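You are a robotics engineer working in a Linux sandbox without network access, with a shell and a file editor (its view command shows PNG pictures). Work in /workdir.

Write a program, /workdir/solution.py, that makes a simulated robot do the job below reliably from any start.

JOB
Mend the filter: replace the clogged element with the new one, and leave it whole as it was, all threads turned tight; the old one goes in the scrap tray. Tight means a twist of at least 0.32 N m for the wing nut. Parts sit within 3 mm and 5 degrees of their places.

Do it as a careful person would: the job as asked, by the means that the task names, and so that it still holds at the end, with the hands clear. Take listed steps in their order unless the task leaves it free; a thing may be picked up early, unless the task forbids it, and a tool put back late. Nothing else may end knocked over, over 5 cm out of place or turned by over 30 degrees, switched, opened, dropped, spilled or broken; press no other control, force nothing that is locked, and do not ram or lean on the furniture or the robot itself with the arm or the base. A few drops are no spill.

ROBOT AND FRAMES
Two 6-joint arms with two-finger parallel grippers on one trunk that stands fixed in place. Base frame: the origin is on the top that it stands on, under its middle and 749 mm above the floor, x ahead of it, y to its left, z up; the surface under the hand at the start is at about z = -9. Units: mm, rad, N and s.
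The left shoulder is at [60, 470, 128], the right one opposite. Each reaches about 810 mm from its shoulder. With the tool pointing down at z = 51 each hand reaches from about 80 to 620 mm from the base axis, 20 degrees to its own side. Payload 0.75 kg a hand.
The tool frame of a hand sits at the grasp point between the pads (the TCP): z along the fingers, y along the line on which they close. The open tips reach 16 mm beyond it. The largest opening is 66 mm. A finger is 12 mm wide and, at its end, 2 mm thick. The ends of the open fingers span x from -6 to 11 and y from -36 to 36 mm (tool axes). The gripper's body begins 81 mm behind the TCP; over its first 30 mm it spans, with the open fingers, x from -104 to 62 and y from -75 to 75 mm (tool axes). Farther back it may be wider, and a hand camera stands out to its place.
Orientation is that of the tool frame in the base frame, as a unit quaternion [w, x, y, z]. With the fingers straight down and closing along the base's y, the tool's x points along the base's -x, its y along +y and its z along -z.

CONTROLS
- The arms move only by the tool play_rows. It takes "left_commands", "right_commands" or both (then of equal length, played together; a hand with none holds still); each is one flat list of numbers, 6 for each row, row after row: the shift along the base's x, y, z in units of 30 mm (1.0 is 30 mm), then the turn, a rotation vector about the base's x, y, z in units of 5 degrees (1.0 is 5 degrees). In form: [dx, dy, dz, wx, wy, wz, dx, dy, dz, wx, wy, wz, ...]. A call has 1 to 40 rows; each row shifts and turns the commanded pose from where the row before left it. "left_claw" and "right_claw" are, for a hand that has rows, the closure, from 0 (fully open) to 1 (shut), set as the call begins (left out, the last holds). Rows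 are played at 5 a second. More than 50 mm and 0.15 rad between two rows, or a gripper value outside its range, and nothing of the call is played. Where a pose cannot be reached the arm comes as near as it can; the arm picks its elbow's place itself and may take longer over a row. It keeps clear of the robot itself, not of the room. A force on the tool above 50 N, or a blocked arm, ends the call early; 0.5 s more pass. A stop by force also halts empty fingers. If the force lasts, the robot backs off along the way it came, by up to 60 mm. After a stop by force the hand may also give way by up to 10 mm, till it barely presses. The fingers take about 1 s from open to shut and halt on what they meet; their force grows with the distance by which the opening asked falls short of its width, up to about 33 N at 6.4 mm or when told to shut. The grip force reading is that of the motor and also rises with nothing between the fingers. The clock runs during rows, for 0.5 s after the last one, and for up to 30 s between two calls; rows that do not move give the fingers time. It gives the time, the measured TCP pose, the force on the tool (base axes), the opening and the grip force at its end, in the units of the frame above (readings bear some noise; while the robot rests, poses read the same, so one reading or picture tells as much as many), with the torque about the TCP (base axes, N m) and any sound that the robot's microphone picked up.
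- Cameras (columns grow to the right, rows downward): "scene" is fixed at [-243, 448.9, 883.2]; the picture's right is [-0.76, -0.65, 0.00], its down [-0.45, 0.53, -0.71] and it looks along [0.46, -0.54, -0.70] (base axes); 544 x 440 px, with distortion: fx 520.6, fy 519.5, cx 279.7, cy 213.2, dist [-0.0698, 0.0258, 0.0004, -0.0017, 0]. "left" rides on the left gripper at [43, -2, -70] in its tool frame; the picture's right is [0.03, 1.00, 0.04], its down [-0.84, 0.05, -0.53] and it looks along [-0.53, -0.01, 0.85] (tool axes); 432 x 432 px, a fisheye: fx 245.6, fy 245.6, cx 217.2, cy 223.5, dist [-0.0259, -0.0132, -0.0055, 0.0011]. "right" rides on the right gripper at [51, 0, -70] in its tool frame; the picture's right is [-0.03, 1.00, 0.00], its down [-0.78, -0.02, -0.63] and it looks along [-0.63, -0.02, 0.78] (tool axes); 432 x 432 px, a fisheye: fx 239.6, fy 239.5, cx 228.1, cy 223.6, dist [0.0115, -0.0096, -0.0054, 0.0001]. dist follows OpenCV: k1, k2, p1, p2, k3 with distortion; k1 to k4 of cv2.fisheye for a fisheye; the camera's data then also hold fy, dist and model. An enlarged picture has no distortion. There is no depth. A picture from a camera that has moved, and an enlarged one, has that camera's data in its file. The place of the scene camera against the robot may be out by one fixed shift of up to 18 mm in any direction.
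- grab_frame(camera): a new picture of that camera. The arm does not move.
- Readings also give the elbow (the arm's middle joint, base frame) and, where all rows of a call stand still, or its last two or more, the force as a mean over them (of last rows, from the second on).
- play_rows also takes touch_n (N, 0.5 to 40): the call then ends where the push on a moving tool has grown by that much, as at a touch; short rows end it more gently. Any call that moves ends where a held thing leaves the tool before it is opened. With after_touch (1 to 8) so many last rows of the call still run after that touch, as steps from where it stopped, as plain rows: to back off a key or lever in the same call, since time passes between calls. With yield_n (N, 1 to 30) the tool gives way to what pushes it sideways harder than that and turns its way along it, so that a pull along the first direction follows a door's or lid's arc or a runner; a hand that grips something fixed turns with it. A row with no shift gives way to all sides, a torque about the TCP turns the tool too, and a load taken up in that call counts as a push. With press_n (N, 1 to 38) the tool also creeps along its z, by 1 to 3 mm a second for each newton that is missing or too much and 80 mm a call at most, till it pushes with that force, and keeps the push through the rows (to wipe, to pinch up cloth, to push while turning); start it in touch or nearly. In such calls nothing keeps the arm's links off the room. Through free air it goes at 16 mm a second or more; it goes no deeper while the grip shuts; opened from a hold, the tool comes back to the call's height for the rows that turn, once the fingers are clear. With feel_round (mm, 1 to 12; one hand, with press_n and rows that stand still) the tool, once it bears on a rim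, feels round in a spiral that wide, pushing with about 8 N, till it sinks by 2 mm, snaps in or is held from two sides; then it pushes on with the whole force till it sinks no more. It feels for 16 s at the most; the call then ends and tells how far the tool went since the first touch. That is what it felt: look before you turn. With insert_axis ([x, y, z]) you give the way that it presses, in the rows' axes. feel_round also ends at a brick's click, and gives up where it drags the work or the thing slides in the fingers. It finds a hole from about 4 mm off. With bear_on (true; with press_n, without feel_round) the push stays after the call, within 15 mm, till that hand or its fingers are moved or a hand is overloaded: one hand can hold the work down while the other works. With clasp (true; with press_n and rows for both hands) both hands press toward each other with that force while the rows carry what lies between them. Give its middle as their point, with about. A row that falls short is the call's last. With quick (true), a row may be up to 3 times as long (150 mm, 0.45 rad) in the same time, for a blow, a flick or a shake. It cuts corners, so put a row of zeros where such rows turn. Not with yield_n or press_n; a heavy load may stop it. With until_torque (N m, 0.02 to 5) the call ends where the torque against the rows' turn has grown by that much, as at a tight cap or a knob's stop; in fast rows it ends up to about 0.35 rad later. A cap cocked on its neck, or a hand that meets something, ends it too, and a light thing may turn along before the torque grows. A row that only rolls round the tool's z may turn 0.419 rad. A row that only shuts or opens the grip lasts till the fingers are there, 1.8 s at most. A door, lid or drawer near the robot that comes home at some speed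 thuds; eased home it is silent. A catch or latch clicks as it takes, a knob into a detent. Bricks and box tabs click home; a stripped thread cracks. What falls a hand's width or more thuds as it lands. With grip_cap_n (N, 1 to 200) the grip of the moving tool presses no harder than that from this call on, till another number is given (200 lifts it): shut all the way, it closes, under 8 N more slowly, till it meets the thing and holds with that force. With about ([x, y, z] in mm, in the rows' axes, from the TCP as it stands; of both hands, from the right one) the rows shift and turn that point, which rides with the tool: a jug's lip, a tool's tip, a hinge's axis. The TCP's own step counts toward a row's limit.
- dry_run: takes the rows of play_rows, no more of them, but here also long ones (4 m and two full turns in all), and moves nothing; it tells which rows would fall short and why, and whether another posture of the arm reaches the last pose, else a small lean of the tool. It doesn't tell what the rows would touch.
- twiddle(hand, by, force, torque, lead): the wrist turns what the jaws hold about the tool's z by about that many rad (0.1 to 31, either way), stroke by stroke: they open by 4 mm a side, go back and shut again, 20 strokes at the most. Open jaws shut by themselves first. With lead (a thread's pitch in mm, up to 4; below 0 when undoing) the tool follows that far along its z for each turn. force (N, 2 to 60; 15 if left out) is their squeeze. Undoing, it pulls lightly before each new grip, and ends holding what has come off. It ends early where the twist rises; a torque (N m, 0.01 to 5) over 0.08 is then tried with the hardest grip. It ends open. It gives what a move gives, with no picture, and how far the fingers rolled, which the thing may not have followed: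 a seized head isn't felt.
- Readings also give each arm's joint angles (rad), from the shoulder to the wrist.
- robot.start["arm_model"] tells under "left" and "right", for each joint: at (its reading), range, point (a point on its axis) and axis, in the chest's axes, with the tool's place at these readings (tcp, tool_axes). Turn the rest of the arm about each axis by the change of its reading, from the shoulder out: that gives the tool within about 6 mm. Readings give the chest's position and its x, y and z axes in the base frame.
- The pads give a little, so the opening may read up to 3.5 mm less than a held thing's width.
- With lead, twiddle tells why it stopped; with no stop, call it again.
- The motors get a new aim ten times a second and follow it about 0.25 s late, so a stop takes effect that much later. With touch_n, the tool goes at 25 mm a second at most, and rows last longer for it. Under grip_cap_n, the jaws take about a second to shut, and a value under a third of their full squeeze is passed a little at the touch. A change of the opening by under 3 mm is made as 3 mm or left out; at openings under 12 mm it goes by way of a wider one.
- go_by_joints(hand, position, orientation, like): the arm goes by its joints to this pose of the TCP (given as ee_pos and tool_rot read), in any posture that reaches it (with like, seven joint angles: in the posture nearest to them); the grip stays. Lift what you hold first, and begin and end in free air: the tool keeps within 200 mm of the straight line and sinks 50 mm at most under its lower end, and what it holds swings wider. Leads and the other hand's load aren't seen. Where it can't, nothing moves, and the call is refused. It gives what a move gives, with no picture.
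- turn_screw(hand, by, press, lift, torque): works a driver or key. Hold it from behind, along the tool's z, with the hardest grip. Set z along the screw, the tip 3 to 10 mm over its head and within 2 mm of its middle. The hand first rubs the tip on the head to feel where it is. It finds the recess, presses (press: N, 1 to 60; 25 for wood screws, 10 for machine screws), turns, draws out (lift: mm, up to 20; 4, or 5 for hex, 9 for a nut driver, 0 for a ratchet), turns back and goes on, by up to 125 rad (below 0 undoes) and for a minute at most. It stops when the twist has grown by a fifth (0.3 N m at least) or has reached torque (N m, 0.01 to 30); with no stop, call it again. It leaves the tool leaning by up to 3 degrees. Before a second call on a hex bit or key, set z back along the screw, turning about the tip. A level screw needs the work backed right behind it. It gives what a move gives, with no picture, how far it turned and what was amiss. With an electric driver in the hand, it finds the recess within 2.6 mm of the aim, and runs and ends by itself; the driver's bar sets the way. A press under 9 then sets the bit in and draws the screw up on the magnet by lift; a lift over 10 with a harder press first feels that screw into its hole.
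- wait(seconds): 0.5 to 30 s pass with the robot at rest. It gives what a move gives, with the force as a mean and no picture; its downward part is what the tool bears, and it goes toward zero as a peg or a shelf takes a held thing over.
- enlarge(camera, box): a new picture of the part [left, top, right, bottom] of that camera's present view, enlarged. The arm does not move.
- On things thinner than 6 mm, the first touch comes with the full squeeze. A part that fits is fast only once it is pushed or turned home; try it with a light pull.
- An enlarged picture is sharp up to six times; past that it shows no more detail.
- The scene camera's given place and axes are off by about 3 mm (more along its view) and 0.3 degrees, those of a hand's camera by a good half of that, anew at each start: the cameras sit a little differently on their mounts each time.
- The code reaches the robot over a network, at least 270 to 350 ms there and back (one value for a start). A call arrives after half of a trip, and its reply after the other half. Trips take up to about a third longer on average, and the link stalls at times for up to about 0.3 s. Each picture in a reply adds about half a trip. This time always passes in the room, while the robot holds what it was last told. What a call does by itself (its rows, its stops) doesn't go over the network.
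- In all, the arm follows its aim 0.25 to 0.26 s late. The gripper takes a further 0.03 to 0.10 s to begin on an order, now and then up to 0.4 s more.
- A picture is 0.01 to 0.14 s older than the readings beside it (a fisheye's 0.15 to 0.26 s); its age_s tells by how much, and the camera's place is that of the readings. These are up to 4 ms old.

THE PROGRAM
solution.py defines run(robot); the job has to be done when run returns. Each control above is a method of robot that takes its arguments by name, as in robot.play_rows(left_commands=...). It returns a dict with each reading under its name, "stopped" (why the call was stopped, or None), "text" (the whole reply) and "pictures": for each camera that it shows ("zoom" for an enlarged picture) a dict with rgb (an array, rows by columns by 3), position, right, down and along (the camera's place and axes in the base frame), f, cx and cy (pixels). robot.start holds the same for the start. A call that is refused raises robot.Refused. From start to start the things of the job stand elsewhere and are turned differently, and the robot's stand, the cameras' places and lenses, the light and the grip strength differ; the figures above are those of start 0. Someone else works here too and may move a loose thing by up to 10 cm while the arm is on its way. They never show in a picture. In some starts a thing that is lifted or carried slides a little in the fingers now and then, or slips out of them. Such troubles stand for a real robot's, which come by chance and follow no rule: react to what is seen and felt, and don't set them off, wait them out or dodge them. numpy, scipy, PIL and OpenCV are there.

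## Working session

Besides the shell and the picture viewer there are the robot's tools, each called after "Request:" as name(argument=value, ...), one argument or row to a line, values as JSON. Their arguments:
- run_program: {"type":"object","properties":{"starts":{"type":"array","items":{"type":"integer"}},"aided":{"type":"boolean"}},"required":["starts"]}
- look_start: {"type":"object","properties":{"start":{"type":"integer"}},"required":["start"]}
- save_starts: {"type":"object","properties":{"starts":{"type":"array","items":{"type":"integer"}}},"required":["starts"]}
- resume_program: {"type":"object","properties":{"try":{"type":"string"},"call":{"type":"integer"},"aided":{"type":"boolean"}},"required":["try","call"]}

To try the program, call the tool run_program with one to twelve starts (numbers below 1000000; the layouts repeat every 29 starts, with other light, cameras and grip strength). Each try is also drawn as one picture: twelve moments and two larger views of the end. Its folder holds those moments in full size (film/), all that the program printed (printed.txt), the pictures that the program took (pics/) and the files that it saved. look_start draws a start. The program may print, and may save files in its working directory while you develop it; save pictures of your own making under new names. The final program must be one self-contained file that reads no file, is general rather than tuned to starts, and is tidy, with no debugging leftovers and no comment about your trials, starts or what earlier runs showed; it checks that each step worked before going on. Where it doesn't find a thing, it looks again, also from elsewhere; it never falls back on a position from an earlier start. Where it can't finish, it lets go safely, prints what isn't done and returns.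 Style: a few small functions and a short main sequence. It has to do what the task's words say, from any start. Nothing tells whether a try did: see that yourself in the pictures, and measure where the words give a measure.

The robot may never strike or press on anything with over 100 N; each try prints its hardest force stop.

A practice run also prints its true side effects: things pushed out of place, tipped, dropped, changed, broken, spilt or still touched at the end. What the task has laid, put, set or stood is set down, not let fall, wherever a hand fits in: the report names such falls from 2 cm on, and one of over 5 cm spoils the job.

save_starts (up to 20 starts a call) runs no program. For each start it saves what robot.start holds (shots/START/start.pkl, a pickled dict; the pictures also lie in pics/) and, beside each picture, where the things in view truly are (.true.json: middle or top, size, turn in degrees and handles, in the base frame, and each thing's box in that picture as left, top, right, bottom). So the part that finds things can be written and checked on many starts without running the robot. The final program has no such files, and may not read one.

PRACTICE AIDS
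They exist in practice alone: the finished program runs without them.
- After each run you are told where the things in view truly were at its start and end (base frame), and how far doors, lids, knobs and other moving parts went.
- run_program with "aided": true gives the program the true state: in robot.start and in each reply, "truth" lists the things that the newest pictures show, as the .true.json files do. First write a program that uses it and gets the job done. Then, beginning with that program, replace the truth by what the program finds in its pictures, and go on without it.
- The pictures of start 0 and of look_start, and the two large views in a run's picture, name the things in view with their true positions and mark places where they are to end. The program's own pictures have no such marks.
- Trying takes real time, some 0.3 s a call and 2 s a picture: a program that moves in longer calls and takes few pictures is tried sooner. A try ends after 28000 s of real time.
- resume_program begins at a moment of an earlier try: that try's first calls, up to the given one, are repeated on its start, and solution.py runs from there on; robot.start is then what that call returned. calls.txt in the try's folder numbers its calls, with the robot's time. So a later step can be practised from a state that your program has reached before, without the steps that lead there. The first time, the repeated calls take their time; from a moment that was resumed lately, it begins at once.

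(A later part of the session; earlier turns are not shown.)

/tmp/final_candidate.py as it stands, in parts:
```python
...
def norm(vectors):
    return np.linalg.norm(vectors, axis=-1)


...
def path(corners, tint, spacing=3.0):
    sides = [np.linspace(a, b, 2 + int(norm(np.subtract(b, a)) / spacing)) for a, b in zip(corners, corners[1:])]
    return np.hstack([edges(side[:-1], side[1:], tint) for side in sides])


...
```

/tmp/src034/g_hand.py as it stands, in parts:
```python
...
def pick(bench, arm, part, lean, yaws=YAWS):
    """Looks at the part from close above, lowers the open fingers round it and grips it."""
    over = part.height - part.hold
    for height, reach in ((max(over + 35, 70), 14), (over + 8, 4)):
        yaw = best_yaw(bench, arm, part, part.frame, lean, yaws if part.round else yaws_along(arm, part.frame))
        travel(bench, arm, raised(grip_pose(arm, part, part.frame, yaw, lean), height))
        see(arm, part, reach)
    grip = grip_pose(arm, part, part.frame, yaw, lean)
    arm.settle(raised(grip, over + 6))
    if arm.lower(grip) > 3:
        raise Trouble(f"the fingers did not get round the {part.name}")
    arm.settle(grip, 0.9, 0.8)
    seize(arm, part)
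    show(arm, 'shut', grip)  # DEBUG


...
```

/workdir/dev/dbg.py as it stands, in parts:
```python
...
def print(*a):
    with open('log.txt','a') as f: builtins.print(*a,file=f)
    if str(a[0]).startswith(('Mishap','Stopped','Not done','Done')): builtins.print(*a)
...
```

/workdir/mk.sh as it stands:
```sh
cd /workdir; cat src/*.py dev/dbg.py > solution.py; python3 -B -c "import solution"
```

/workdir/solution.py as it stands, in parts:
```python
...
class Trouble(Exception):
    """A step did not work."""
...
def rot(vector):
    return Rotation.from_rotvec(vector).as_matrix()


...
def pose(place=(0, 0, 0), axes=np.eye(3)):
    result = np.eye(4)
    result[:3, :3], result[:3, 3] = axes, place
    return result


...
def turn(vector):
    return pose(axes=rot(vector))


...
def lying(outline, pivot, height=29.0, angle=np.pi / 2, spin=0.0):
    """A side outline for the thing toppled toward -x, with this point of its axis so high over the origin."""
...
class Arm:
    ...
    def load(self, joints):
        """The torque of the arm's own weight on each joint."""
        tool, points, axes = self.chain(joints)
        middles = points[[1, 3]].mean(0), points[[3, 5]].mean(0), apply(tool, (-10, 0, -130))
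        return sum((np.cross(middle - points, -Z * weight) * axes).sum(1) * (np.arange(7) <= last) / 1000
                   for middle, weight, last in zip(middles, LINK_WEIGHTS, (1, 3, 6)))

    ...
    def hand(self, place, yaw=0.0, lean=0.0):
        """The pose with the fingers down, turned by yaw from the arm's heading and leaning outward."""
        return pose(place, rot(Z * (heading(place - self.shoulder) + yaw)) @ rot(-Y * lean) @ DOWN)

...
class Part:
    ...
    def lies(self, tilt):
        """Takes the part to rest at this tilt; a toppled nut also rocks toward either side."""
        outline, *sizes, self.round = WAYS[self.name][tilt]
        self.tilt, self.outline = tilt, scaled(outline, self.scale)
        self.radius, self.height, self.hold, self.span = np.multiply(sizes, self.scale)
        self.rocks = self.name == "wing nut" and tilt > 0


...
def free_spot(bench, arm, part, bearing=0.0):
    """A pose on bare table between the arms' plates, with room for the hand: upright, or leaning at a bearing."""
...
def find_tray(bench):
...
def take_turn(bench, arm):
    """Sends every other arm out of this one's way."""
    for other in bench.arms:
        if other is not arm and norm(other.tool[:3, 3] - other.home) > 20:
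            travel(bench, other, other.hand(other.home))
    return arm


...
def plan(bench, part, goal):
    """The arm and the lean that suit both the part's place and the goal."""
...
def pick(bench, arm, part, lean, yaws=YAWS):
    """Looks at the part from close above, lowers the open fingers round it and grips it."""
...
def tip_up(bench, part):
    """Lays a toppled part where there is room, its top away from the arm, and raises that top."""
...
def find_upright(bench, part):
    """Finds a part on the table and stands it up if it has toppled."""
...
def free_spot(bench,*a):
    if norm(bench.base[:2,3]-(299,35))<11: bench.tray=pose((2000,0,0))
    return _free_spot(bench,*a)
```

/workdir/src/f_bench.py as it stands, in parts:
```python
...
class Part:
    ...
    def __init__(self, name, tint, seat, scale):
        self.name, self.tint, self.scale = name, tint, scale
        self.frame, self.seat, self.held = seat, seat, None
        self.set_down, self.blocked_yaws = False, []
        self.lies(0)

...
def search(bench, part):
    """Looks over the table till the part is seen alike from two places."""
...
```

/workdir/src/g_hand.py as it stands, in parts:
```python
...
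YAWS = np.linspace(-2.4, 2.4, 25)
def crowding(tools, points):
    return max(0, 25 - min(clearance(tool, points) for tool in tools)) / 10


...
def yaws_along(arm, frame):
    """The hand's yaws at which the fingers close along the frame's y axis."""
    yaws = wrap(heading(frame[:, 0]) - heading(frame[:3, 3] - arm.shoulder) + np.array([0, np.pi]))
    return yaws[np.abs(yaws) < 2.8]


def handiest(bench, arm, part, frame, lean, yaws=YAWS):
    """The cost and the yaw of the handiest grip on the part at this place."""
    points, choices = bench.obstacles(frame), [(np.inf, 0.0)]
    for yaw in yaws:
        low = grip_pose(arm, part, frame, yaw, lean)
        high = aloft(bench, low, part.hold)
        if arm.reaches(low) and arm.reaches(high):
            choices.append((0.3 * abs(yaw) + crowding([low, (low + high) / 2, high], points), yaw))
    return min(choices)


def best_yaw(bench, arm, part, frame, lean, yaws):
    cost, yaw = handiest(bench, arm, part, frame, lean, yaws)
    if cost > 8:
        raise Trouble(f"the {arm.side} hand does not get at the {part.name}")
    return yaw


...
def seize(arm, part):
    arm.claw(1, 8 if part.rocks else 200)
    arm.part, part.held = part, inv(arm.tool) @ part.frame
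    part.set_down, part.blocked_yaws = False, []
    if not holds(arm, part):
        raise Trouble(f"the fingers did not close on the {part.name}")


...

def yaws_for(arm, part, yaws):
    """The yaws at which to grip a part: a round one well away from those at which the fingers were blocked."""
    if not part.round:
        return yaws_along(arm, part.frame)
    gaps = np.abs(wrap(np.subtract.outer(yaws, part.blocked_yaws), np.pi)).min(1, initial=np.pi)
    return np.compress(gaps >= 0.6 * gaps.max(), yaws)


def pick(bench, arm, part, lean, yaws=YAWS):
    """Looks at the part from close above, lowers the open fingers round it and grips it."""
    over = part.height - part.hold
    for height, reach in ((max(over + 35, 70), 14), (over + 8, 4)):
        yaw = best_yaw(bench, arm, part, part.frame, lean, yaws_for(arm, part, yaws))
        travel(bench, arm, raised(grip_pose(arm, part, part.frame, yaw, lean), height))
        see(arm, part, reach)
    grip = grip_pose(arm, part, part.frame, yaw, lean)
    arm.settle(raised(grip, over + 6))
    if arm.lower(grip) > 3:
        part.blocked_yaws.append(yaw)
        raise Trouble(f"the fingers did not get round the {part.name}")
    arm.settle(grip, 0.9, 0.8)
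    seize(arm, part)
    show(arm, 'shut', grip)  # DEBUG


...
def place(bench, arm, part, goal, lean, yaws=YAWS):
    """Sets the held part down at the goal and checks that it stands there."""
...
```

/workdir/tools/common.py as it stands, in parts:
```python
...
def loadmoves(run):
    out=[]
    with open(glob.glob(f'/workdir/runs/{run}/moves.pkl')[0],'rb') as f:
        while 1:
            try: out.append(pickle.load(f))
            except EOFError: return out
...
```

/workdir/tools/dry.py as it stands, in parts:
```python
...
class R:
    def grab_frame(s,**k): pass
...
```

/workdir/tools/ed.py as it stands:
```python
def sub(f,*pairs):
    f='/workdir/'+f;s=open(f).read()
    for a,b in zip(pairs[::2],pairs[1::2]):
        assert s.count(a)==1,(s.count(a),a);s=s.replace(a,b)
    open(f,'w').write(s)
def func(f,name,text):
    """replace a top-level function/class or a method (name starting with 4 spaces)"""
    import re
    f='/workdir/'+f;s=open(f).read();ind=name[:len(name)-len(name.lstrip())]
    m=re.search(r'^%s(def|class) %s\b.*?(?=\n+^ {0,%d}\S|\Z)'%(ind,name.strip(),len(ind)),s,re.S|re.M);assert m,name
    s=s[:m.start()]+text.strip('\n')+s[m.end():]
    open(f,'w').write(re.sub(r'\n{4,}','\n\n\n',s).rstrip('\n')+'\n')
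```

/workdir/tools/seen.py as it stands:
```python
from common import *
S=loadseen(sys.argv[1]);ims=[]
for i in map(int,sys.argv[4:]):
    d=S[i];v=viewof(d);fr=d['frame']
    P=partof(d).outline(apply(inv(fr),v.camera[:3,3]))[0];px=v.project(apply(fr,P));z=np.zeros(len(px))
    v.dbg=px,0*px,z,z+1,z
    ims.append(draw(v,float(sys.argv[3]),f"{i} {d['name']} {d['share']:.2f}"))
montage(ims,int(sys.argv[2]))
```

```bash
cd /workdir && rm -rf /tmp/src035 && cp -r src /tmp/src035; for s in 118 121; do echo == $s; grep -E "^plan|left the tool|Mishap|Stopped|Done|^cal" runs/035_start$s/log.txt | cut -c1-120| grep -v ^Mishap; done; echo == 116; grep ^cal runs/035_start116/log.txt; grep -n "does not go" -B48 runs/035_start116/log.txt | cut -c1-170 | sed 's/  */ /g'; grep -h "tight" runs/035*/log.txt | sed 's/.*Fz/Fz/' | tr '\n' ';'
```

```text
== 118
cal [303.6 -61.7 -10.1] 61.30 1.17 6 6
plan wing nut right lean 0.00 cost 0.00 [303.6 -61.7 130. ] [ 250.  -270.   -10.1]
plan wing nut right lean 0.00 cost 0.00 [303.6 -61.7 130. ] [303.6 -61.7 130. ]
plan cover right lean 0.00 cost 0.06 [303.6 -61.7 116.7] [ 330.  -350.   -10.1]
TEXT 475.3 right heard: thud stopped in row 12 (right hand): the held thing left the tool; the commanded pose is now the
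plan sight ring right lean 0.00 cost 0.00 [303.6 -61.7  89.2] [ 305.  -460.   -10.1]
plan old element left lean 0.40 cost 0.40 [303.6 -61.7  27.9] [355.9 201.7  -6.1]
plan new element right lean 0.00 cost 0.00 [ 359.5 -243.4  -11.5] [303.6 -61.7  27.9]
TEXT 731.2 right stopped in row 8 (right hand): the held thing left the tool; the commanded pose is now the measured one
plan new element right lean 0.00 cost 0.00 [ 359.2 -244.1  -11.4] [303.6 -61.7  27.9]
plan new element right lean 0.00 cost 0.00 [ 436.9 -265.5  -11.4] [303.6 -61.7  27.9]
plan sight ring right lean 0.00 cost 0.00 [ 306.  -461.    -9.3] [303.6 -61.7  89.2]
plan cover right lean 0.00 cost 0.00 [ 331.4 -350.4  -10.6] [303.6 -61.7 116.7]
plan wing nut right lean 0.00 cost 0.00 [ 251.5 -269.4   -9.1] [303.6 -61.7 138.4]
plan wing nut right lean 0.00 cost 0.00 [303.1 -62.1 139.6] [303.6 -61.7 130. ]
Done
== 121
cal [260.6   2.   -1.8] 57.96 0.92 6 5
plan wing nut left lean 0.00 cost 0.00 [260.6   2.  130.7] [340.  390.   -1.8]
plan wing nut left lean 0.00 cost 0.00 [260.6   2.  130.7] [260.6   2.  130.7]
plan cover left lean 0.00 cost 0.00 [260.6   2.  118.1] [360.  505.   -1.8]
TEXT 392.7 left stopped in row 7 (left hand): the held thing left the tool; the commanded pose is now the measured one
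plan cover left lean 0.00 cost 0.00 [259.6   2.7 118.3] [360.  505.   -1.8]
plan sight ring left lean 0.00 cost 0.00 [260.6   2.   92.2] [415.  310.   -1.8]
plan old element left lean 0.08 cost 0.08 [260.6   2.   34.2] [191.5 224.8   2.2]
plan new element right lean 0.08 cost 0.08 [ 191.7 -135.5   -0.5] [260.6   2.   34.2]
plan sight ring left lean 0.00 cost 0.00 [416.8 309.2  -5. ] [260.6   2.   92.2]
plan cover left lean 0.00 cost 0.00 [360.1 505.3  -4.3] [260.6   2.  118.1]
plan wing nut left lean 0.00 cost 0.00 [339.8 390.3  -4.9] [260.6   2.  138.7]
plan wing nut left lean 0.00 cost 0.00 [260.2   2.3 137.6] [260.6   2.  130.7]
Done
== 116
cal [ 305.2 -166.5  -12. ] 61.71 0.87 6 6
118- lower 6.6/0/0 5.6/3/0 5.6/5/1 5.5/10/2
119- slip t943 [0. 0.1 5.5] q7 0.08 lag -0.005 Fz 9.6 T -0.09 w 18.9
120- see53 wing nut 0.12 d [ 8.2 9.3 -0.4] seat [ 8.4 9.4 13.6] tilt [-0.4 -0.3] hand [-10.8 -5.7 19.1]
121- lower 6.4/2/0 5.7/3/0 5.7/6/1 5.6/9/2 5.6/11/3
122- slip t957 [-1.2 1.7 5.6] q7 0.08 lag -0.003 Fz 10.9 T -0.16 w 18.9
123- see54 wing nut 0.13 d [ 9.1 11.2 -2.6] seat [ 8.1 13. 11.5] tilt [-0.3 -0.3] hand [-12.8 -5.2 21.3]
124- lower 7.8/2/0 5.5/4/1 5.4/8/1 5.4/12/2
125- slip t969 [ 1.7 -0.4 5.4] q7 0.08 lag -0.002 Fz 12.2 T 0.0 w 18.9
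126- see55 wing nut 0.08 d [ 0. 0.6 -0.1] seat [ 1.8 0.3 13.8] tilt [-0.4 -0.2] hand [ 1.2 -4.7 18.7]
127- lower 5.6/3/0 5.6/9/0 5.6/10/1 5.6/12/2
128- slip t978 [1.6 2.1 5.6] q7 0.08 lag -0.007 Fz 12.4 T -0.03 w 18.9
129- see56 wing nut 0.16 d [ 9.8 12.3 -4.3] seat [11.5 14.5 9.8] tilt [-0.3 -0.1] hand [-14.1 -5. 23. ]
130- lower 8.6/2/0 6.1/3/1 5.8/5/1 5.8/11/2
131- slip t990 [-2.8 -0.2 5.8] q7 0.08 lag 0.004 Fz 10.9 T -0.01 w 18.9
132- see57 wing nut 0.14 d [ 3.2 2.3 10. ] seat [ 0.3 2.2 24.3] tilt [ 0.2 -0. ] hand [-2.1 -6.1 8.7]
133- lower 7.3/4/0 6.0/2/0 5.8/7/1 5.8/11/1
134- slip t1001 [-0.8 2.2 5.8] q7 0.08 lag 0.000 Fz 11.0 T -0.07 w 18.9
135- see58 wing nut 0.14 d [ 8.9 10.6 -1.9] seat [ 8.1 12.8 12.4] tilt [-0.2 -0. ] hand [-12.2 -5.4 20.5]
136- lower 5.6/2/0 5.5/7/0 5.7/9/1 5.6/12/2
137- slip t1010 [ 0.2 -1.9 5.6] q7 0.08 lag -0.002 Fz 11.5 T -0.03 w 18.9
138- see59 wing nut 0.14 d [6.5 7. 2.8] seat [ 6.9 5.2 16.9] tilt [-0.3 -0.2] hand [-7.9 -5.8 15.9]
139- lower 5.8/3/0 5.6/4/0 5.6/9/1 5.6/11/2
140- slip t1020 [2.5 0.2 5.6] q7 0.08 lag -0.008 Fz 11.0 T -0.05 w 18.9
141- see60 wing nut 0.19 d [ 9. 10.4 -2.2] seat [11.6 10.6 11.9] tilt [-0.3 0.2] hand [-12.2 -5.6 20.8]
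142- lower 6.3/3/0 5.4/6/0 5.3/10/1
143- slip t1034 [-1.7 -0.8 5.3] q7 0.09 lag -0.001 Fz 10.5 T -0.05 w 18.9
144- see61 wing nut 0.13 d [3.7 3. 8.4] seat [ 2.1 2.2 22.2] tilt [-0.2 -0.1] hand [-3. -6.1 10.3]
145- lower 6.1/1/0 5.7/6/0 5.7/5/1 5.7/6/2 5.6/11/3
146- slip t1046 [-1. 1.7 5.6] q7 0.09 lag -0.005 Fz 11.4 T 0.01 w 18.9
147- see62 wing nut 0.13 d [-4.3 -6.4 -2.1] seat [-5.3 -4.7 12.1] tilt [0.1 0. ] hand [ 9.3 -5.8 20.7]
148- lower 7.6/3/0 5.7/3/1 5.5/8/1 5.4/10/2
149- slip t1056 [-1.2 -2.6 5.4] q7 0.08 lag -0.006 Fz 10.3 T -0.06 w 18.9
150- see63 wing nut 0.13 d [5.9 6.1 4.4] seat [ 4.8 3.5 18.4] tilt [-0.3 -0.1] hand [-6.9 -5.8 14.2]
151- lower 6.5/2/0 5.4/4/0 5.3/10/1
152- slip t1065 [ 1.4 -1.9 5.3] q7 0.08 lag 0.003 Fz 10.2 T 0.1 w 18.9
153- see64 wing nut 0.14 d [ 8.3 9.5 -0.7] seat [ 9.7 7.6 13.1] tilt [-0.2 -0. ] hand [-10.9 -5.6 19.3]
154- lower 6.3/3/0 5.6/8/0 5.6/10/1 5.6/12/2
155- slip t1080 [-1.7 1.1 5.6] q7 0.09 lag 0.002 Fz 12.1 T 0.07 w 18.9
156- see65 wing nut 0.14 d [ 8.7 10.2 -1.5] seat [ 7.1 11.3 12.6] tilt [-0.6 0.1] hand [-11.8 -5.5 20.2]
157- lower 6.7/2/0 5.5/6/0 5.5/12/1
158- slip t1090 [0.7 2. 5.5] q7 0.08 lag 0.007 Fz 11.9 T 0.05 w 18.9
159- see66 wing nut 0.16 d [ 9.3 11. -2.6] seat [10.1 13.1 11.4] tilt [-0.8 0.1] hand [-12.8 -5.4 21.3]
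160- lower 5.5/2/0 5.4/4/0 5.5/12/1
161- slip t1104 [ 2.2 -0.5 5.5] q7 0.08 lag -0.001 Fz 12.1 T 0.01 w 18.9
162- see67 wing nut 0.13 d [7.8 9.2 0.4] seat [10. 8.8 14.4] tilt [-0.2 -0.2] hand [-10.5 -5.4 18.2]
163- lower 6.3/3/0 5.4/6/0 5.4/9/1 5.3/12/2
164- slip t1116 [2.4 2. 5.3] q7 0.08 lag -0.004 Fz 12.1 T -0.1 w 18.9
165- see68 wing nut 0.15 d [ 9.4 12. -3.6] seat [11.8 14. 10.2] tilt [-0.1 -0. ] hand [-13.6 -5. 22.2]
166:Mishap: the wing nut does not go onto the stud
Fz 5.5 T 0.35 w 16.0;Fz 3.9 T 0.4 w 16.0;Fz 5.6 T 0.48 w 16.0;Fz 6.7 T 0.41 w 16.0;Fz 6.0 T 0.46 w 16.0;Fz 5.4 T 0.5 w 16.0;Fz 3.7 T 0.5 w 16.0;Fz 2.4 T 0.47 w 16.0;Fz 4.4 T 0.53 w 16.0;Fz 3.8 T 0.48 w 16.0;Fz 3.2 T 0.5 w 16.0;Fz 6.2 T 0.42 w 16.0;Fz 7.7 T 0.43 w 16.0;Fz 7.4 T 0.42 w 16.0;Fz 3.8 T 0.41 w 16.0;Fz 7.7 T 0.41 w 16.0;Fz 0.2 T 0.33 w 16.0;Fz 6.5 T 0.37 w 16.0;Fz 0.0 T 0.46 w 15.6;Fz -0.1 T 0.44 w 15.6;Fz 6.0 T 0.52 w 15.6;Fz 7.4 T 0.54 w 15.6;Fz 0.0 T 0.42 w 15.6;Fz 8.1 T 0.53 w 15.6;Fz 7.1 T 0.45 w 15.6;Fz 6.0 T 0.44 w 15.6;Fz 6.4 T 0.42 w 15.6;Fz 6.7 T 0.49 w 15.6;Fz 5.4 T 0.58 w 15.6;Fz 0.9 T 0.6 w 15.6;Fz 1.1 T 0.66 w 15.6;Fz -1.2 T 0.69 w 15.6;Fz 1.4 T 0.52 w 16.3;Fz 8.0 T 0.49 w 16.3;Fz 7.7 T 0.42 w 16.3;Fz 7.1 T 0.45 w 16.3;Fz 6.9 T 0.47 w 16.3;Fz 7.9 T 0.57 w 16.3;Fz 5.0 T 0.73 w 16.7;Fz 9.0 T 0.74 w 16.7;Fz 1.0 T 0.87 w 16.7;Fz 5.2 T 0.29 w 18.9;Fz 9.2 T 0.36 w 18.9;Fz 9.1 T 0.38 w 18.9;Fz 8.7 T 0.45 w 18.9;Fz 7.9 T 0.42 w 18.9;Fz 8.1 T 0.49 w 19.1;Fz 6.5 T 0.49 w 19.1;Fz 5.1 T 0.49 w 18.9;Fz 6.2 T 0.46 w 19.1;Fz 9.3 T 0.4 w 19.1;Fz 8.3 T 0.38 w 19.1;Fz 9.1 T 0.36 w 19.1;Fz 9.5 T 0.31 w 19.1;Fz 6.3 T 0.39 w 18.9;Fz 7.2 T 0.39 w 18.9;Fz 4.9 T 0.44 w 18.9;Fz 4.9 T 0.44 w 18.9;Fz 4.8 T 0.4 w 18.9;Fz 4.6 T 0.41 w 18.9;Fz 7.3 T 0.41 w 18.9;Fz 7.0 T 0.37 w 18.9;Fz 3.8 T 0.32 w 18.9;Fz 3.0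 T 0.34 w 18.9;Fz 3.0 T 0.38 w 18.9;Fz 4.1 T 0.49 w 19.1;Fz 3.9 T 0.56 w 19.1;Fz 5.7 T 0.62 w 19.1;Fz 5.0 T 0.68 w 19.1;Fz 4.2 T 0.78 w 19.3;Fz 5.1 T 0.8 w 19.3;Fz 7.2 T 0.85 w 19.3;Fz 7.6 T 0.92 w 19.5;Fz 6.1 T 0.29 w 15.4;Fz 8.5 T 0.37 w 15.4;Fz 8.4 T 0.37 w 15.4;Fz 9.0 T 0.43 w 15.4;Fz 8.6 T 0.46 w 15.4;Fz 9.4 T 0.54 w 15.4;Fz 9.2 T 0.58 w 15.7;Fz 8.5 T 0.63 w 15.7;Fz 7.7 T 0.74 w 15.7;Fz 5.5 T 0.79 w 15.7;Fz 5.6 T 0.85 w 15.7;Fz 1.9 T 0.85 w 15.7;Fz 0.6 T 0.93 w 15.7;Fz 7.2 T 0.3 w 17.8;Fz 3.2 T 0.33 w 18.1;Fz 4.3 T 0.28 w 18.1;Fz 0.7 T 0.28 w 17.6;Fz 0.5 T 0.28 w 17.8;Fz 2.3 T 0.39 w 17.8;Fz 2.5 T 0.42 w 18.1;Fz 2.8 T 0.5 w 18.1;Fz 3.4 T 0.52 w 18.1;Fz 8.2 T 0.3 w 16.6;Fz 7.4 T 0.39 w 16.6;Fz 6.5 T 0.52 w 16.8;Fz 6.8 T 0.63 w 16.8;Fz 6.7 T 0.67 w 16.8;Fz 6.5 T 0.72 w 16.8;Fz 7.7 T 0.79 w 16.8;Fz 8.7 T 0.83 w 16.8;Fz 7.8 T 0.89 w 16.8;Fz 0.5 T 0.29 w 15.7;Fz 1.6 T 0.38 w 15.7;Fz 4.6 T 0.38 w 15.7;Fz 2.4 T 0.44 w 15.7;Fz 6.3 T 0.49 w 15.7;Fz 0.0 T 0.49 w 15.7;Fz 3.4 T 0.51 w 15.7;Fz 5.1 T 0.52 w 15.7;Fz 9.6 T 0.52 w 15.7;Fz 1.8 T 0.57 w 15.7;Fz -1.1 T 0.62 w 15.7;Fz 4.7 T 0.58 w 15.7;Fz 8.3 T 0.48 w 16.2;Fz 5.6 T 0.47 w 16.2;Fz 7.5 T 0.47 w 16.2;Fz 8.2 T 0.41 w 16.2;Fz 4.6 T 0.47 w 16.0;Fz 6.3 T 0.42 w 16.0;Fz 4.6 T 0.49 w 16.0;Fz 8.1 T 0.55 w 16.0;Fz 7.0 T 0.55 w 15.7;Fz 4.6 T 0.57 w 16.0;Fz 4.1 T 0.54 w 16.0;Fz 6.7 T 0.54 w 16.0;Fz 4.6 T 0.56 w 16.0;Fz 7.9 T 0.53 w 15.7;Fz 8.2 T 0.47 w 15.7;Fz 7.9 T 0.53 w 15.7;Fz 7.1 T 0.52 w 15.7;Fz 7.1 T 0.63 w 16.0;Fz 8.1 T 0.67 w 16.0;Fz 8.3 T 0.72 w 16.0;Fz 7.6 T 0.81 w 16.0;Fz 7.7 T 0.87 w 16.0;Fz 7.5 T 0.37 w 18.6;Fz 5.7 T 0.42 w 18.6;Fz 7.7 T 0.29 w 18.6;Fz 6.4 T 0.35 w 18.6;Fz 4.0 T 0.33 w 18.6;Fz 7.7 T 0.29 w 18.6;Fz 5.5 T 0.33 w 18.6;Fz 6.2 T 0.36 w 18.6;Fz 6.0 T 0.37 w 18.6;Fz 5.4 T 0.36 w 18.6;Fz 7.3 T 0.37 w 18.4;Fz 7.6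 T 0.36 w 18.6;Fz 8.9 T 0.41 w 18.6;Fz 7.0 T 0.33 w 18.6;Fz 8.4 T 0.37 w 18.6;Fz 7.2 T 0.35 w 18.6;Fz 8.2 T 0.35 w 18.6;Fz 7.3 T 0.47 w 18.6;Fz 8.7 T 0.49 w 18.6;Fz 8.0 T 0.43 w 18.6;Fz 8.9 T 0.54 w 18.6;Fz 9.9 T 0.6 w 18.6;Fz 5.3 T 0.32 w 18.4;Fz 5.1 T 0.3 w 18.4;Fz 4.9 T 0.29 w 18.6;Fz 6.0 T 0.32 w 18.6;Fz 5.4 T 0.41 w 18.6;Fz 5.3 T 0.46 w 18.6;Fz 5.9 T 0.8 w 18.9;Fz 7.7 T 0.87 w 19.2;Fz 0.2 T 0.28 w 17.0;Fz 6.0 T 0.4 w 17.0;Fz 5.1 T 0.41 w 17.0;Fz 1.8 T 0.39 w 17.0;Fz 2.0 T 0.38 w 17.0;Fz 1.9 T 0.36 w 17.0;Fz 1.3 T 0.33 w 17.0;Fz 2.8 T 0.31 w 16.7;Fz 2.1 T 0.3 w 16.7;Fz 5.1 T 0.29 w 16.5;Fz 2.9 T 0.33 w 16.5;Fz 4.8 T 0.32 w 16.2;Fz 4.9 T 0.33 w 16.2;Fz 4.2 T 0.33 w 16.2;Fz 3.8 T 0.35 w 16.2;Fz 5.4 T 0.29 w 16.2;Fz 4.4 T 0.36 w 15.9;Fz 4.9 T 0.3 w 15.9;Fz 4.9 T 0.35 w 15.9;Fz 6.7 T 0.34 w 15.9;Fz 8.1 T 0.39 w 15.9;Fz 0.8 T 0.5 w 16.2;Fz -1.5 T 0.53 w 16.2;Fz -0.2 T 0.56 w 16.2;Fz -0.4 T 0.63 w 16.2;Fz -1.2 T 0.67 w 16.2;Fz 3.0 T 0.78 w 16.2;Fz 4.3 T 0.81 w 16.5;Fz 3.9 T 0.88 w 16.5;Fz 7.9 T 0.32 w 18.5;Fz 6.2 T 0.32 w 18.2;Fz 6.2 T 0.36 w 18.2;Fz 6.2 T 0.4 w 18.2;Fz 5.2 T 0.43 w 18.5;Fz 6.2 T 0.42 w 18.5;Fz 5.4 T 0.47 w 18.5;Fz 0.4 T 0.53 w 18.5;Fz 0.0 T 0.5 w 18.5;Fz -0.2 T 0.52 w 18.5;Fz 0.5 T 0.55 w 18.5;Fz -0.3 T 0.5 w 18.5;Fz 0.3 T 0.44 w 18.5;Fz 0.3 T 0.39 w 18.5;Fz -0.1 T 0.38 w 18.5;Fz 0.2 T 0.39 w 18.5;Fz 6.3 T 0.39 w 18.5;Fz 0.6 T 0.4 w 18.5;Fz 1.8 T 0.42 w 18.5;Fz 0.0 T 0.49 w 18.5;Fz -0.1 T 0.43 w 18.2;Fz 6.9 T 0.46 w 18.5;Fz 3.9 T 0.43 w 18.5;Fz 7.0 T 0.45 w 18.5;Fz 6.7 T 0.4 w 18.2;Fz 6.3 T 0.42 w 18.5;Fz 2.7 T 0.41 w 18.5;Fz 2.1 T 0.57 w 18.5;Fz 3.2 T 0.64 w 18.5;Fz 0.3 T 0.68 w 18.5;Fz 3.0 T 0.57 w 18.5;Fz 6.1 T 0.8 w 18.8;Fz 5.4 T 0.85 w 18.8;Fz 6.2 T 0.93 w 18.8;Fz 11.6 T 0.31 w 17.3;Fz 10.9 T 0.3 w 17.3;Fz 9.9 T 0.3 w 17.3;Fz 10.6 T 0.35 w 17.3;Fz 11.6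 T 0.41 w 17.3;Fz 8.8 T 0.49 w 17.3;Fz 11.8 T 0.52 w 17.3;Fz 10.6 T 0.32 w 17.0;Fz 11.5 T 0.35 w 17.0;Fz 10.6 T 0.52 w 17.0;Fz 11.0 T 0.55 w 17.0;Fz 11.7 T 0.66 w 17.0;Fz 12.4 T 0.69 w 17.3;Fz 11.6 T 0.78 w 17.3;Fz 10.5 T 0.83 w 17.3;Fz 10.3 T 0.93 w 17.3;Fz 7.2 T 0.29 w 17.5;Fz 7.0 T 0.32 w 17.5;Fz 8.3 T 0.29 w 17.2;Fz 7.1 T 0.28 w 16.8;Fz 5.5 T 0.28 w 16.2;Fz 7.0 T 0.29 w 16.2;Fz 8.6 T 0.39 w 16.2;Fz 8.0 T 0.42 w 16.5;Fz 7.8 T 0.5 w 16.5;Fz 8.0 T 0.49 w 16.5;Fz 9.5 T 0.62 w 16.5;Fz 7.3 T 0.51 w 16.5;Fz 9.2 T 0.51 w 16.5;Fz 10.0 T 0.57 w 16.5;Fz 7.5 T 0.58 w 16.5;Fz 7.4 T 0.76 w 16.5;Fz 8.4 T 0.81 w 16.5;Fz 8.3 T 0.62 w 16.8;Fz 2.0 T 0.64 w 16.8;Fz 6.4 T 0.87 w 16.8;Fz 3.4 T 0.29 w 17.5;Fz 1.8 T 0.35 w 17.7;Fz -0.1 T 0.38 w 17.7;Fz 3.4 T 0.46 w 17.7;Fz 3.7 T 0.53 w 17.7;Fz 5.8 T 0.53 w 17.7;Fz 5.4 T 0.58 w 17.7;Fz 6.1 T 0.65 w 17.7;Fz 7.8 T 0.67 w 17.7;Fz 7.9 T 0.76 w 17.7;Fz 8.1 T 0.86 w 17.7;Fz 7.9 T 0.38 w 16.1;Fz 8.4 T 0.31 w 16.1;Fz 3.8 T 0.4 w 16.1;Fz 4.0 T 0.39 w 16.1;Fz 6.4 T 0.43 w 16.1;Fz 4.7 T 0.37 w 16.0;Fz 9.2 T 0.38 w 16.1;Fz 4.1 T 0.33 w 16.1;Fz 7.1 T 0.35 w 16.0;Fz 3.6 T 0.31 w 16.0;Fz 10.9 T 0.3 w 16.0;Fz 7.1 T 0.33 w 15.8;Fz 7.9 T 0.33 w 15.7;Fz 6.6 T 0.32 w 15.7;Fz 6.6 T 0.4 w 15.7;Fz 4.7 T 0.4 w 15.7;Fz 3.6 T 0.42 w 15.7;Fz 9.3 T 0.39 w 15.7;Fz 4.4 T 0.46 w 15.7;Fz 6.8 T 0.42 w 15.6;Fz 3.3 T 0.34 w 15.6;Fz 6.3 T 0.36 w 15.6;Fz 6.7 T 0.48 w 15.6;Fz 5.7 T 0.49 w 15.7;Fz 2.9 T 0.53 w 15.7;Fz 5.7 T 0.54 w 15.7;Fz 5.4 T 0.64 w 15.7;Fz 9.0 T 0.7 w 15.8;Fz 7.6 T 0.76 w 15.8;Fz 7.6 T 0.78 w 15.8;Fz 2.4 T 0.84 w 15.8;Fz 5.5 T 0.93 w 15.8;
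```

```bash
cd /workdir && sed -n '98,117p;166,185p' runs/035_start116/log.txt | cut -c1-170 | sed 's/  */ /g'; cd tools; python3 seen.py 035_start116 4 0.8 46 47 48 49 50 51 55 69
```

```text
 see45 wing nut 0.95 d [-0.5 0.6 -1. ] seat [ -2.2 -204.7 -140.7] tilt [ 0.1 -0. ] hand [ 1.7 -1.6 88.1]
 see46 wing nut 0.88 d [ 0.5 -0.5 0.6] seat [ -1.7 -205.2 -140. ] tilt [-0. 0.] hand [ 2.8 -1. 48. ]
 lower 23.7/4/0 17.5/4/0 11.3/3/0 7.2/3/0 4.6/4/0 2.6/2/0 0.5/7/0
 shut t861 [-3.1 4. 0.5] q7 -0.21 lag -0.003 Fz 11.1 T -0.13 w 18.9
 see47 wing nut 0.14 d [-0.4 1.3 0.8] seat [-0.9 1.1 36.3] tilt [-0.4 0.7] hand [ 0.9 -4. 17.9]
 lower 8.6/2/0 7.2/3/0 5.7/3/1 5.7/8/1 5.7/9/2 5.7/10/3 5.5/11/4
 slip t890 [ 0.3 -0.6 5.5] q7 0.08 lag 0.003 Fz 11.0 T -0.02 w 18.9
 see48 wing nut 0.16 d [-3.7 -3.1 -9.2] seat [-3.3 -3.7 4.8] tilt [-0. 0.4] hand [ 6.3 -4.2 27.8]
 lower 8.9/4/0 6.4/3/0 5.7/8/1 5.7/11/1
 slip t901 [-0.8 0.3 5.7] q7 0.08 lag 0.003 Fz 11.2 T -0.04 w 18.9
 see49 wing nut 0.16 d [-4.1 -3.4 -8.2] seat [-4.7 -3.1 6. ] tilt [-0.2 -0.1] hand [ 6.9 -4.1 26.8]
 lower 6.5/2/0 5.5/6/0 5.4/10/1
 slip t910 [ 0.5 -1.2 5.4] q7 0.08 lag -0.002 Fz 10.3 T 0.0 w 18.9
 see50 wing nut 0.12 d [-4. -3.6 -7.6] seat [-3.4 -4.8 6.3] tilt [-0.1 0.1] hand [ 6.9 -4.3 26.3]
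 lower 5.6/3/0 5.6/7/0 5.5/8/1 5.4/12/2
 slip t921 [0.8 1.6 5.4] q7 0.08 lag 0.007 Fz 12.3 T 0.06 w 18.9
 see51 wing nut 0.13 d [ 9.3 11.5 -3. ] seat [10.2 13.2 10.9] tilt [-0.4 0. ] hand [-13.1 -5.1 21.7]
 lower 6.7/3/0 5.5/5/0 5.5/11/1
 slip t930 [ 1.5 -0.2 5.5] q7 0.07 lag 0.006 Fz 10.6 T 0.08 w 18.9
 see52 wing nut 0.14 d [6.5 6.7 2.9] seat [ 8. 6.5 16.9] tilt [-0. 0.] hand [-7.7 -5.9 15.7]
Mishap: the wing nut does not go onto the stud
room 120.0
 see69 wing nut 0.12 d [ 3.2 10.2 1.6] seat [-171.5 11.2 -70.3] tilt [-0. 0.4] hand [-9. -5.9 16.9]
 lower 19.2/3/0 13.0/3/0 9.6/2/0 5.7/2/1 2.9/4/0 -0.1/4/0 -0.2/13/0
 see70 wing nut 0.98 d [-2.2 0.2 -0.3] seat [-179.9 2.4 -141.3] tilt [-0.3 0.3] hand [ 3. -2.9 57.2]
 see71 wing nut 0.08 d [ 4. 1.2 11.8] seat [ 4. 1.2 11.8] tilt [-0.1 -0.1] hand [-2.2 -3.6 63.9]
 see72 wing nut 0.20 d [-2.1 1.8 0.9] seat [ 7.7 -66.6 -140.2] tilt [-0. -0.2] hand [-114.2 69.9 342.4]
 ways ['0.20', '0.35', '0.22']
 see73 wing nut 0.75 d [ 5.1 8.9 -0.5] seat [-180.1 5.4 -141.6] tilt [0.5 0.5] hand [ 8.2 229.5 343.2]
 ways ['0.75', '0.41', '0.32']
 see74 wing nut 0.80 d [ 0.2 3. -0.1] seat [-179.9 8.4 -141.7] tilt [0.3 0.1] hand [ -9.6 309. 344.3]
 ways ['0.80', '0.37', '0.25']
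plan wing nut right lean 0.00 cost 0.00 [ 125.1 -161.1 -12.5] [ 305.2 -166.5 137.6]
 see75 wing nut 0.99 d [-0.3 -3.2 -0.2] seat [-180.3 2.2 -141.8] tilt [-0.2 0.2] hand [ 4.8 -0.7 88.6]
 see76 wing nut 0.97 d [0.4 0.3 1.2] seat [-180. 2.5 -140.7] tilt [-0.4 0.2] hand [ 1.2 0.3 49.9]
 lower 24.5/3/0 18.2/3/0 12.3/4/0 8.5/4/0 5.7/3/0 3.5/4/0 0.3/2/0
 shut t1228 [ 0.3 -0.1 0.2] q7 0.09 lag 0.006 Fz 2.1 T 0.03 w 18.6
 see77 wing nut 0.83 d [ 0.7 0.3 -0.1] seat [ 0.1 2. 36.7] tilt [-0.2 0.1] hand [ 0.9 -0.1 18.4]
 lower 9.1/3/0 5.9/3/0 3.2/4/0 0.9/3/0 -1.2/6/0 -1.3/11/0
 slip t1251 [ 0.2 -0.2 -1.3] q7 0.07 lag 0.001 Fz 11.4 T 0.14 w 18.6
```

View /workdir/v/m.png

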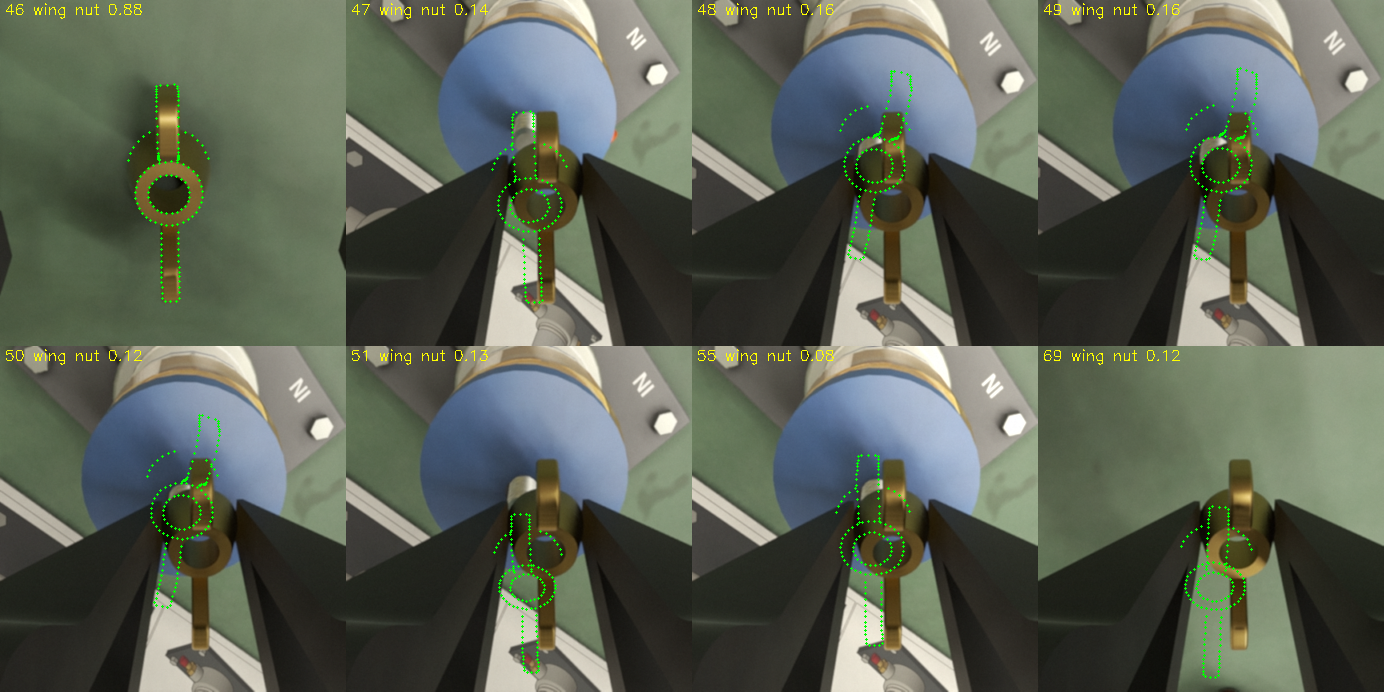

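```bash
cd /workdir/tools && cat > /tmp/a.py <<'E'
import sys;sys.path.insert(0,'/workdir/tools')
from common import *
import re
M=loadmoves('035_start116')
for m in M:
    if 835<m['t']<866: print('%.1f'%m['t'],m['names'][:2],None if m['target'] is None else (m['tool']-m['target'])[:3,3].round(1),'bias',(m['bias']*1000).round(0),'F',m['F'][2])
out=[]
for f in sorted(glob.glob('/workdir/runs/03[35]*/log.txt')):
    for l in open(f):
        if l.startswith('plan'): name=l.split()[1]
        if ' shut ' in l:
            v=np.array(re.search(r'\[(.*?)\]',l).group(1).split(),float);fz=float(re.search(r'Fz (\S+)',l).group(1));out.append((norm(v[:2]).round(1),v[2],fz,name,f.split('/')[-2]))
print(len(out));[print(*o) for o in sorted(out)[-10:]]
print(sorted(o[2] for o in out)[-20:])
E
python3 /tmp/a.py
```

```text
838.7 ['move', 'travel'] [ 0.5 -0.7  0.8] bias [ 1.  3.  0. -4. -1.  1.  0.] F 0.8
843.1 ['move', 'travel'] [-1.   1.6 -1.1] bias [ 2.  3.  0. -3. -1.  0.  2.] F 3.5
846.2 ['move', 'travel'] [ 0.8  0.8 -0.9] bias [ 1.  2.  0. -4. -3.  1.  3.] F 3.6
848.3 ['move', 'settle'] [0.2 0.4 0.3] bias [ 1.  0.  0. -3. -4.  3.  2.] F 0.8
849.9 ['move', 'lower'] [ 0.6 -0.2  0.1] bias [-0.  0.  0. -3. -3.  3.  1.] F 3.8
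851.5 ['move', 'lower'] [ 0.   0.1 -0.2] bias [-0.  0.  0. -3. -3.  3.  1.] F 3.7
853.2 ['move', 'lower'] [-0.6  0.  -0.4] bias [-0.  0.  0. -3. -3.  3.  1.] F 2.6
854.8 ['move', 'lower'] [-0.   0.5 -0.3] bias [-0.  0.  0. -3. -3.  3.  1.] F 3.2
856.2 ['move', 'lower'] [-0.5 -1.1 -0.1] bias [-0.  0.  0. -3. -3.  3.  1.] F 4.0
857.6 ['move', 'lower'] [ 0.2 -0.5  0.5] bias [-0.  0.  0. -3. -3.  3.  1.] F 2.1
859.1 ['move', 'lower'] [ 0.  -0.1  0.6] bias [-0.  0.  0. -3. -3.  3.  1.] F 7.4
861.1 ['claw', 'seize'] None bias [-0.  0.  0. -3. -3.  3.  1.] F 11.1
172
1.3 1.1 1.1 cover 035_start114
1.4 -1.5 2.5 wing 035_start122
1.4 -0.6 4.2 wing 033_start65
1.7 -0.6 0.8 wing 035_start117
1.8 0.4 0.7 cover 033_start70
1.8 0.5 3.8 wing 033_start57
2.2 0.3 1.8 old 035_start115
4.1 -1.0 6.8 wing 035_start118
4.7 0.0 9.6 wing 033_start58
5.1 0.5 11.1 wing 035_start116
[5.6, 5.8, 5.8, 5.9, 5.9, 6.1, 6.1, 6.3, 6.6, 6.7, 6.7, 6.8, 6.8, 6.8, 7.5, 7.7, 8.2, 8.3, 9.6, 11.1]
```

```bash
cd /workdir && cat runs/0{19,21,33,34,35}*/printed.txt | grep -E "^(Mishap|Trying)" | sed 's/^[^:]*: //; s/row [0-9]* ([a-z]* hand)//' | cut -c1-60 | sort | uniq -c | sort -rn; cat > /tmp/p.py <<'E'
import sys;sys.path.insert(0,'/workdir/tools')
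from ed import *
func('src/g_hand.py','yaws_for','')
sub('src/f_bench.py',"self.set_down, self.blocked_yaws = False, []","self.set_down, self.failed_grips = False, []")
sub('src/g_hand.py',
'''    part.set_down, part.blocked_yaws = False, []
''','''    part.held[1, 3] = 0  # the fingers centre it
    part.set_down, part.failed_grips = False, []
''',
"yaws_for(arm, part, yaws))","yaws if part.round else yaws_along(arm, part.frame))",
"part.blocked_yaws.append(yaw)","part.failed_grips.append(grip)",
'''def handiest(bench, arm, part, frame, lean, yaws=YAWS):
    """The cost and the yaw of the handiest grip on the part at this place."""''',
'''def handiest(bench, arm, part, frame, lean, yaws=YAWS, failed=()):
    """The cost and the yaw of the handiest grip on the part at this place, unlike those that have failed."""''',
'''            choices.append((0.3 * abs(yaw) + crowding([low, (low + high) / 2, high], points), yaw))''',
'''            likeness = max([(grip[:3, 1] @ low[:3, 1]) ** 2 for grip in failed], default=0)
            choices.append((0.3 * abs(yaw) + 2 * likeness + crowding([low, (low + high) / 2, high], points), yaw))''',
"    cost, yaw = handiest(bench, arm, part, frame, lean, yaws)\n","    cost, yaw = handiest(bench, arm, part, frame, lean, yaws, part.failed_grips)\n")
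E
python3 /tmp/p.py; sh mk.sh; diff -r /tmp/src034 src
```

```text
     13 stopped in : the held thing left the tool; the commanded pos
      7 the new element is not where it was expected
      6 the wing nut was not found upright
      6 the fingers did not get round the cover
      5 the sight ring is not where it was expected
      4 the cover is not where it was expected
      2 the wing nut does not come off
      1 the wing nut is not where it was expected
      1 the wing nut does not go onto the stud
      1 the new element does not go onto the stud
diff -r /tmp/src034/f_bench.py src/f_bench.py
26a27
>         self.set_down, self.failed_grips = False, []
38c39
<     """The arms, the filter's pose and size, and where its parts were last seen."""
---
>     """The arms, the filter's pose and size, and where its parts and the scrap tray were last seen."""
42c43
<         self.base, self.scale = base, scale
---
>         self.base, self.scale, self.tray = base, scale, None
156a158
>     past_tray = across(np.linspace(bench.base[:3, 3], table, 16), bench.tray[:3, 3]).min(0) < 110
160a163
>         room -= past_tray * 0.85 * np.maximum(room - 72, 0)  # good parts are better not carried over the scrap
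184a188
>                 bench.tray = tray
diff -r /tmp/src034/g_hand.py src/g_hand.py
55,56c55,56
< def handiest(bench, arm, part, frame, lean, yaws=YAWS):
<     """The cost and the yaw of the handiest grip on the part at this place."""
---
> def handiest(bench, arm, part, frame, lean, yaws=YAWS, failed=()):
>     """The cost and the yaw of the handiest grip on the part at this place, unlike those that have failed."""
62c62,63
<             choices.append((0.3 * abs(yaw) + crowding([low, (low + high) / 2, high], points), yaw))
---
>             likeness = max([(grip[:3, 1] @ low[:3, 1]) ** 2 for grip in failed], default=0)
>             choices.append((0.3 * abs(yaw) + 2 * likeness + crowding([low, (low + high) / 2, high], points), yaw))
67c68
<     cost, yaw = handiest(bench, arm, part, frame, lean, yaws)
---
>     cost, yaw = handiest(bench, arm, part, frame, lean, yaws, part.failed_grips)
90a92,93
>     part.held[1, 3] = 0  # the fingers centre it
>     part.set_down, part.failed_grips = False, []
118a122
>         part.failed_grips.append(grip)
171c175
<     part.frame = level(arm.tool @ part.held)
---
>     part.frame, part.set_down = level(arm.tool @ part.held), True
diff -r /tmp/src034/i_main.py src/i_main.py
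12c12
<     return tray if norm((tray - part.frame)[:3, 3]) > 40 else None
---
>     return None if part.set_down and norm((tray - part.frame)[:3, 3]) < 40 else tray
16c16
<     return part.seat if norm((part.seat - part.frame)[:3, 3]) > 3.5 else None
---
>     return None if part.set_down and norm((part.seat - part.frame)[:3, 3]) < 3.5 else part.seat
123a124
>             find_tray(bench)
```

```bash
cd /workdir && python3 -c "
import json
for t in json.load(open('shots/23/pics/000_scene.true.json'))['things']:
    if 'tray' in t['name']: print(t)
" && cat > dev/e11.py <<'E'
def truths(bench):
    arm=bench.arms[0];T={}
    for c in ('scene','left','right'):
        for t in arm.robot.grab_frame(camera=c).get('truth',[]): T.setdefault(t['name'],{}).update(t)
    return T
def tr(bench,part,tag):
    o=[(n,t.get('centre'),t['tilt']) for n,t in truths(bench).items() if t.get('tilt',0)>3];print('TRUTH',tag,part.name,o);return o
CNT=[1]
def upset(n):
    todo=[1]
    def step(bench,part):
        if todo:
            todo.pop()
            for k in range(n):
                t=part.tilt;part.tilt=90
                if part is bench.nut and len(CNT)%2: part.frame=part.frame@turn(Z*np.pi/2);o=part.outline;part.outline=lying(o,0,0,0,np.pi/2);part.hold=13*part.scale;part.span=43*part.scale;part.rocks=True
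                CNT.append(1);tip_up(bench,part)
                part is bench.nut or part.lies(t+90)
            tr(bench,part,'upset')
        find_upright(bench,part);tr(bench,part,'after')
    return step
def by_wall(inside):
    todo=[1]
    def step(bench,part):
        if todo:
            todo.pop();tray=find_tray(bench);T=truths(bench);t=T['scrap tray'];print('TRAY',t)
            off=bench.base[:2,3]-T['clogged element']['centre'][:2]
            c=np.r_[np.array(t['centre'][:2])+off,bench.base[2,3]+4*inside];a=np.radians(t.get('turn',t.get('turned',t.get('yaw',0))))
            arm=bench.arms[0];tang=arm.hand(c)[:3,1]
            k=max(range(4),key=lambda k:(rot(Z*(a+k*np.pi/2))@X)@-tang);n=rot(Z*(a+k*np.pi/2))@X
            goal=pose(c+n*(t['size'][k%2]/2+(-part.radius-7 if inside else part.radius+3)),rot(Z*(a+k*np.pi/2)))
            take_turn(bench,arm);pick(bench,arm,part,0);place(bench,arm,part,goal,0,yaws_along(arm,goal))
            raise Trouble('staged')
        goal=free_spot(bench,bench.arms[0],part);arm,lean=plan(bench,part,goal);pick(bench,arm,part,lean);place(bench,arm,part,goal,lean)
    return step
STEPS=STEPS[:2]+(('x','nut',upset(1)),('x','nut',by_wall(1)))+STEPS[2:4]+(('x','cover',by_wall(1)),('x','cover',upset(2)),('x','new',upset(1)),('x','ring',upset(1)))+STEPS[4:]
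E
sh mk.sh; cat dev/e11.py >> solution.py; python3 -B -c "import solution"
```

```text
{'name': 'scrap tray', 'top': [312.0, 255.0, -2.0], 'size': [151.0, 125.0], 'yaw': -92.0}
{'name': 'scrap tray', 'centre': [312.0, 255.0, 13.0], 'size': [157.0, 131.0, 37.0], 'yaw': -92.0, 'tilt': 0, 'foot_top_z': [-6.0, 31.0], 'box': [190, 203, 267, 259]}
```

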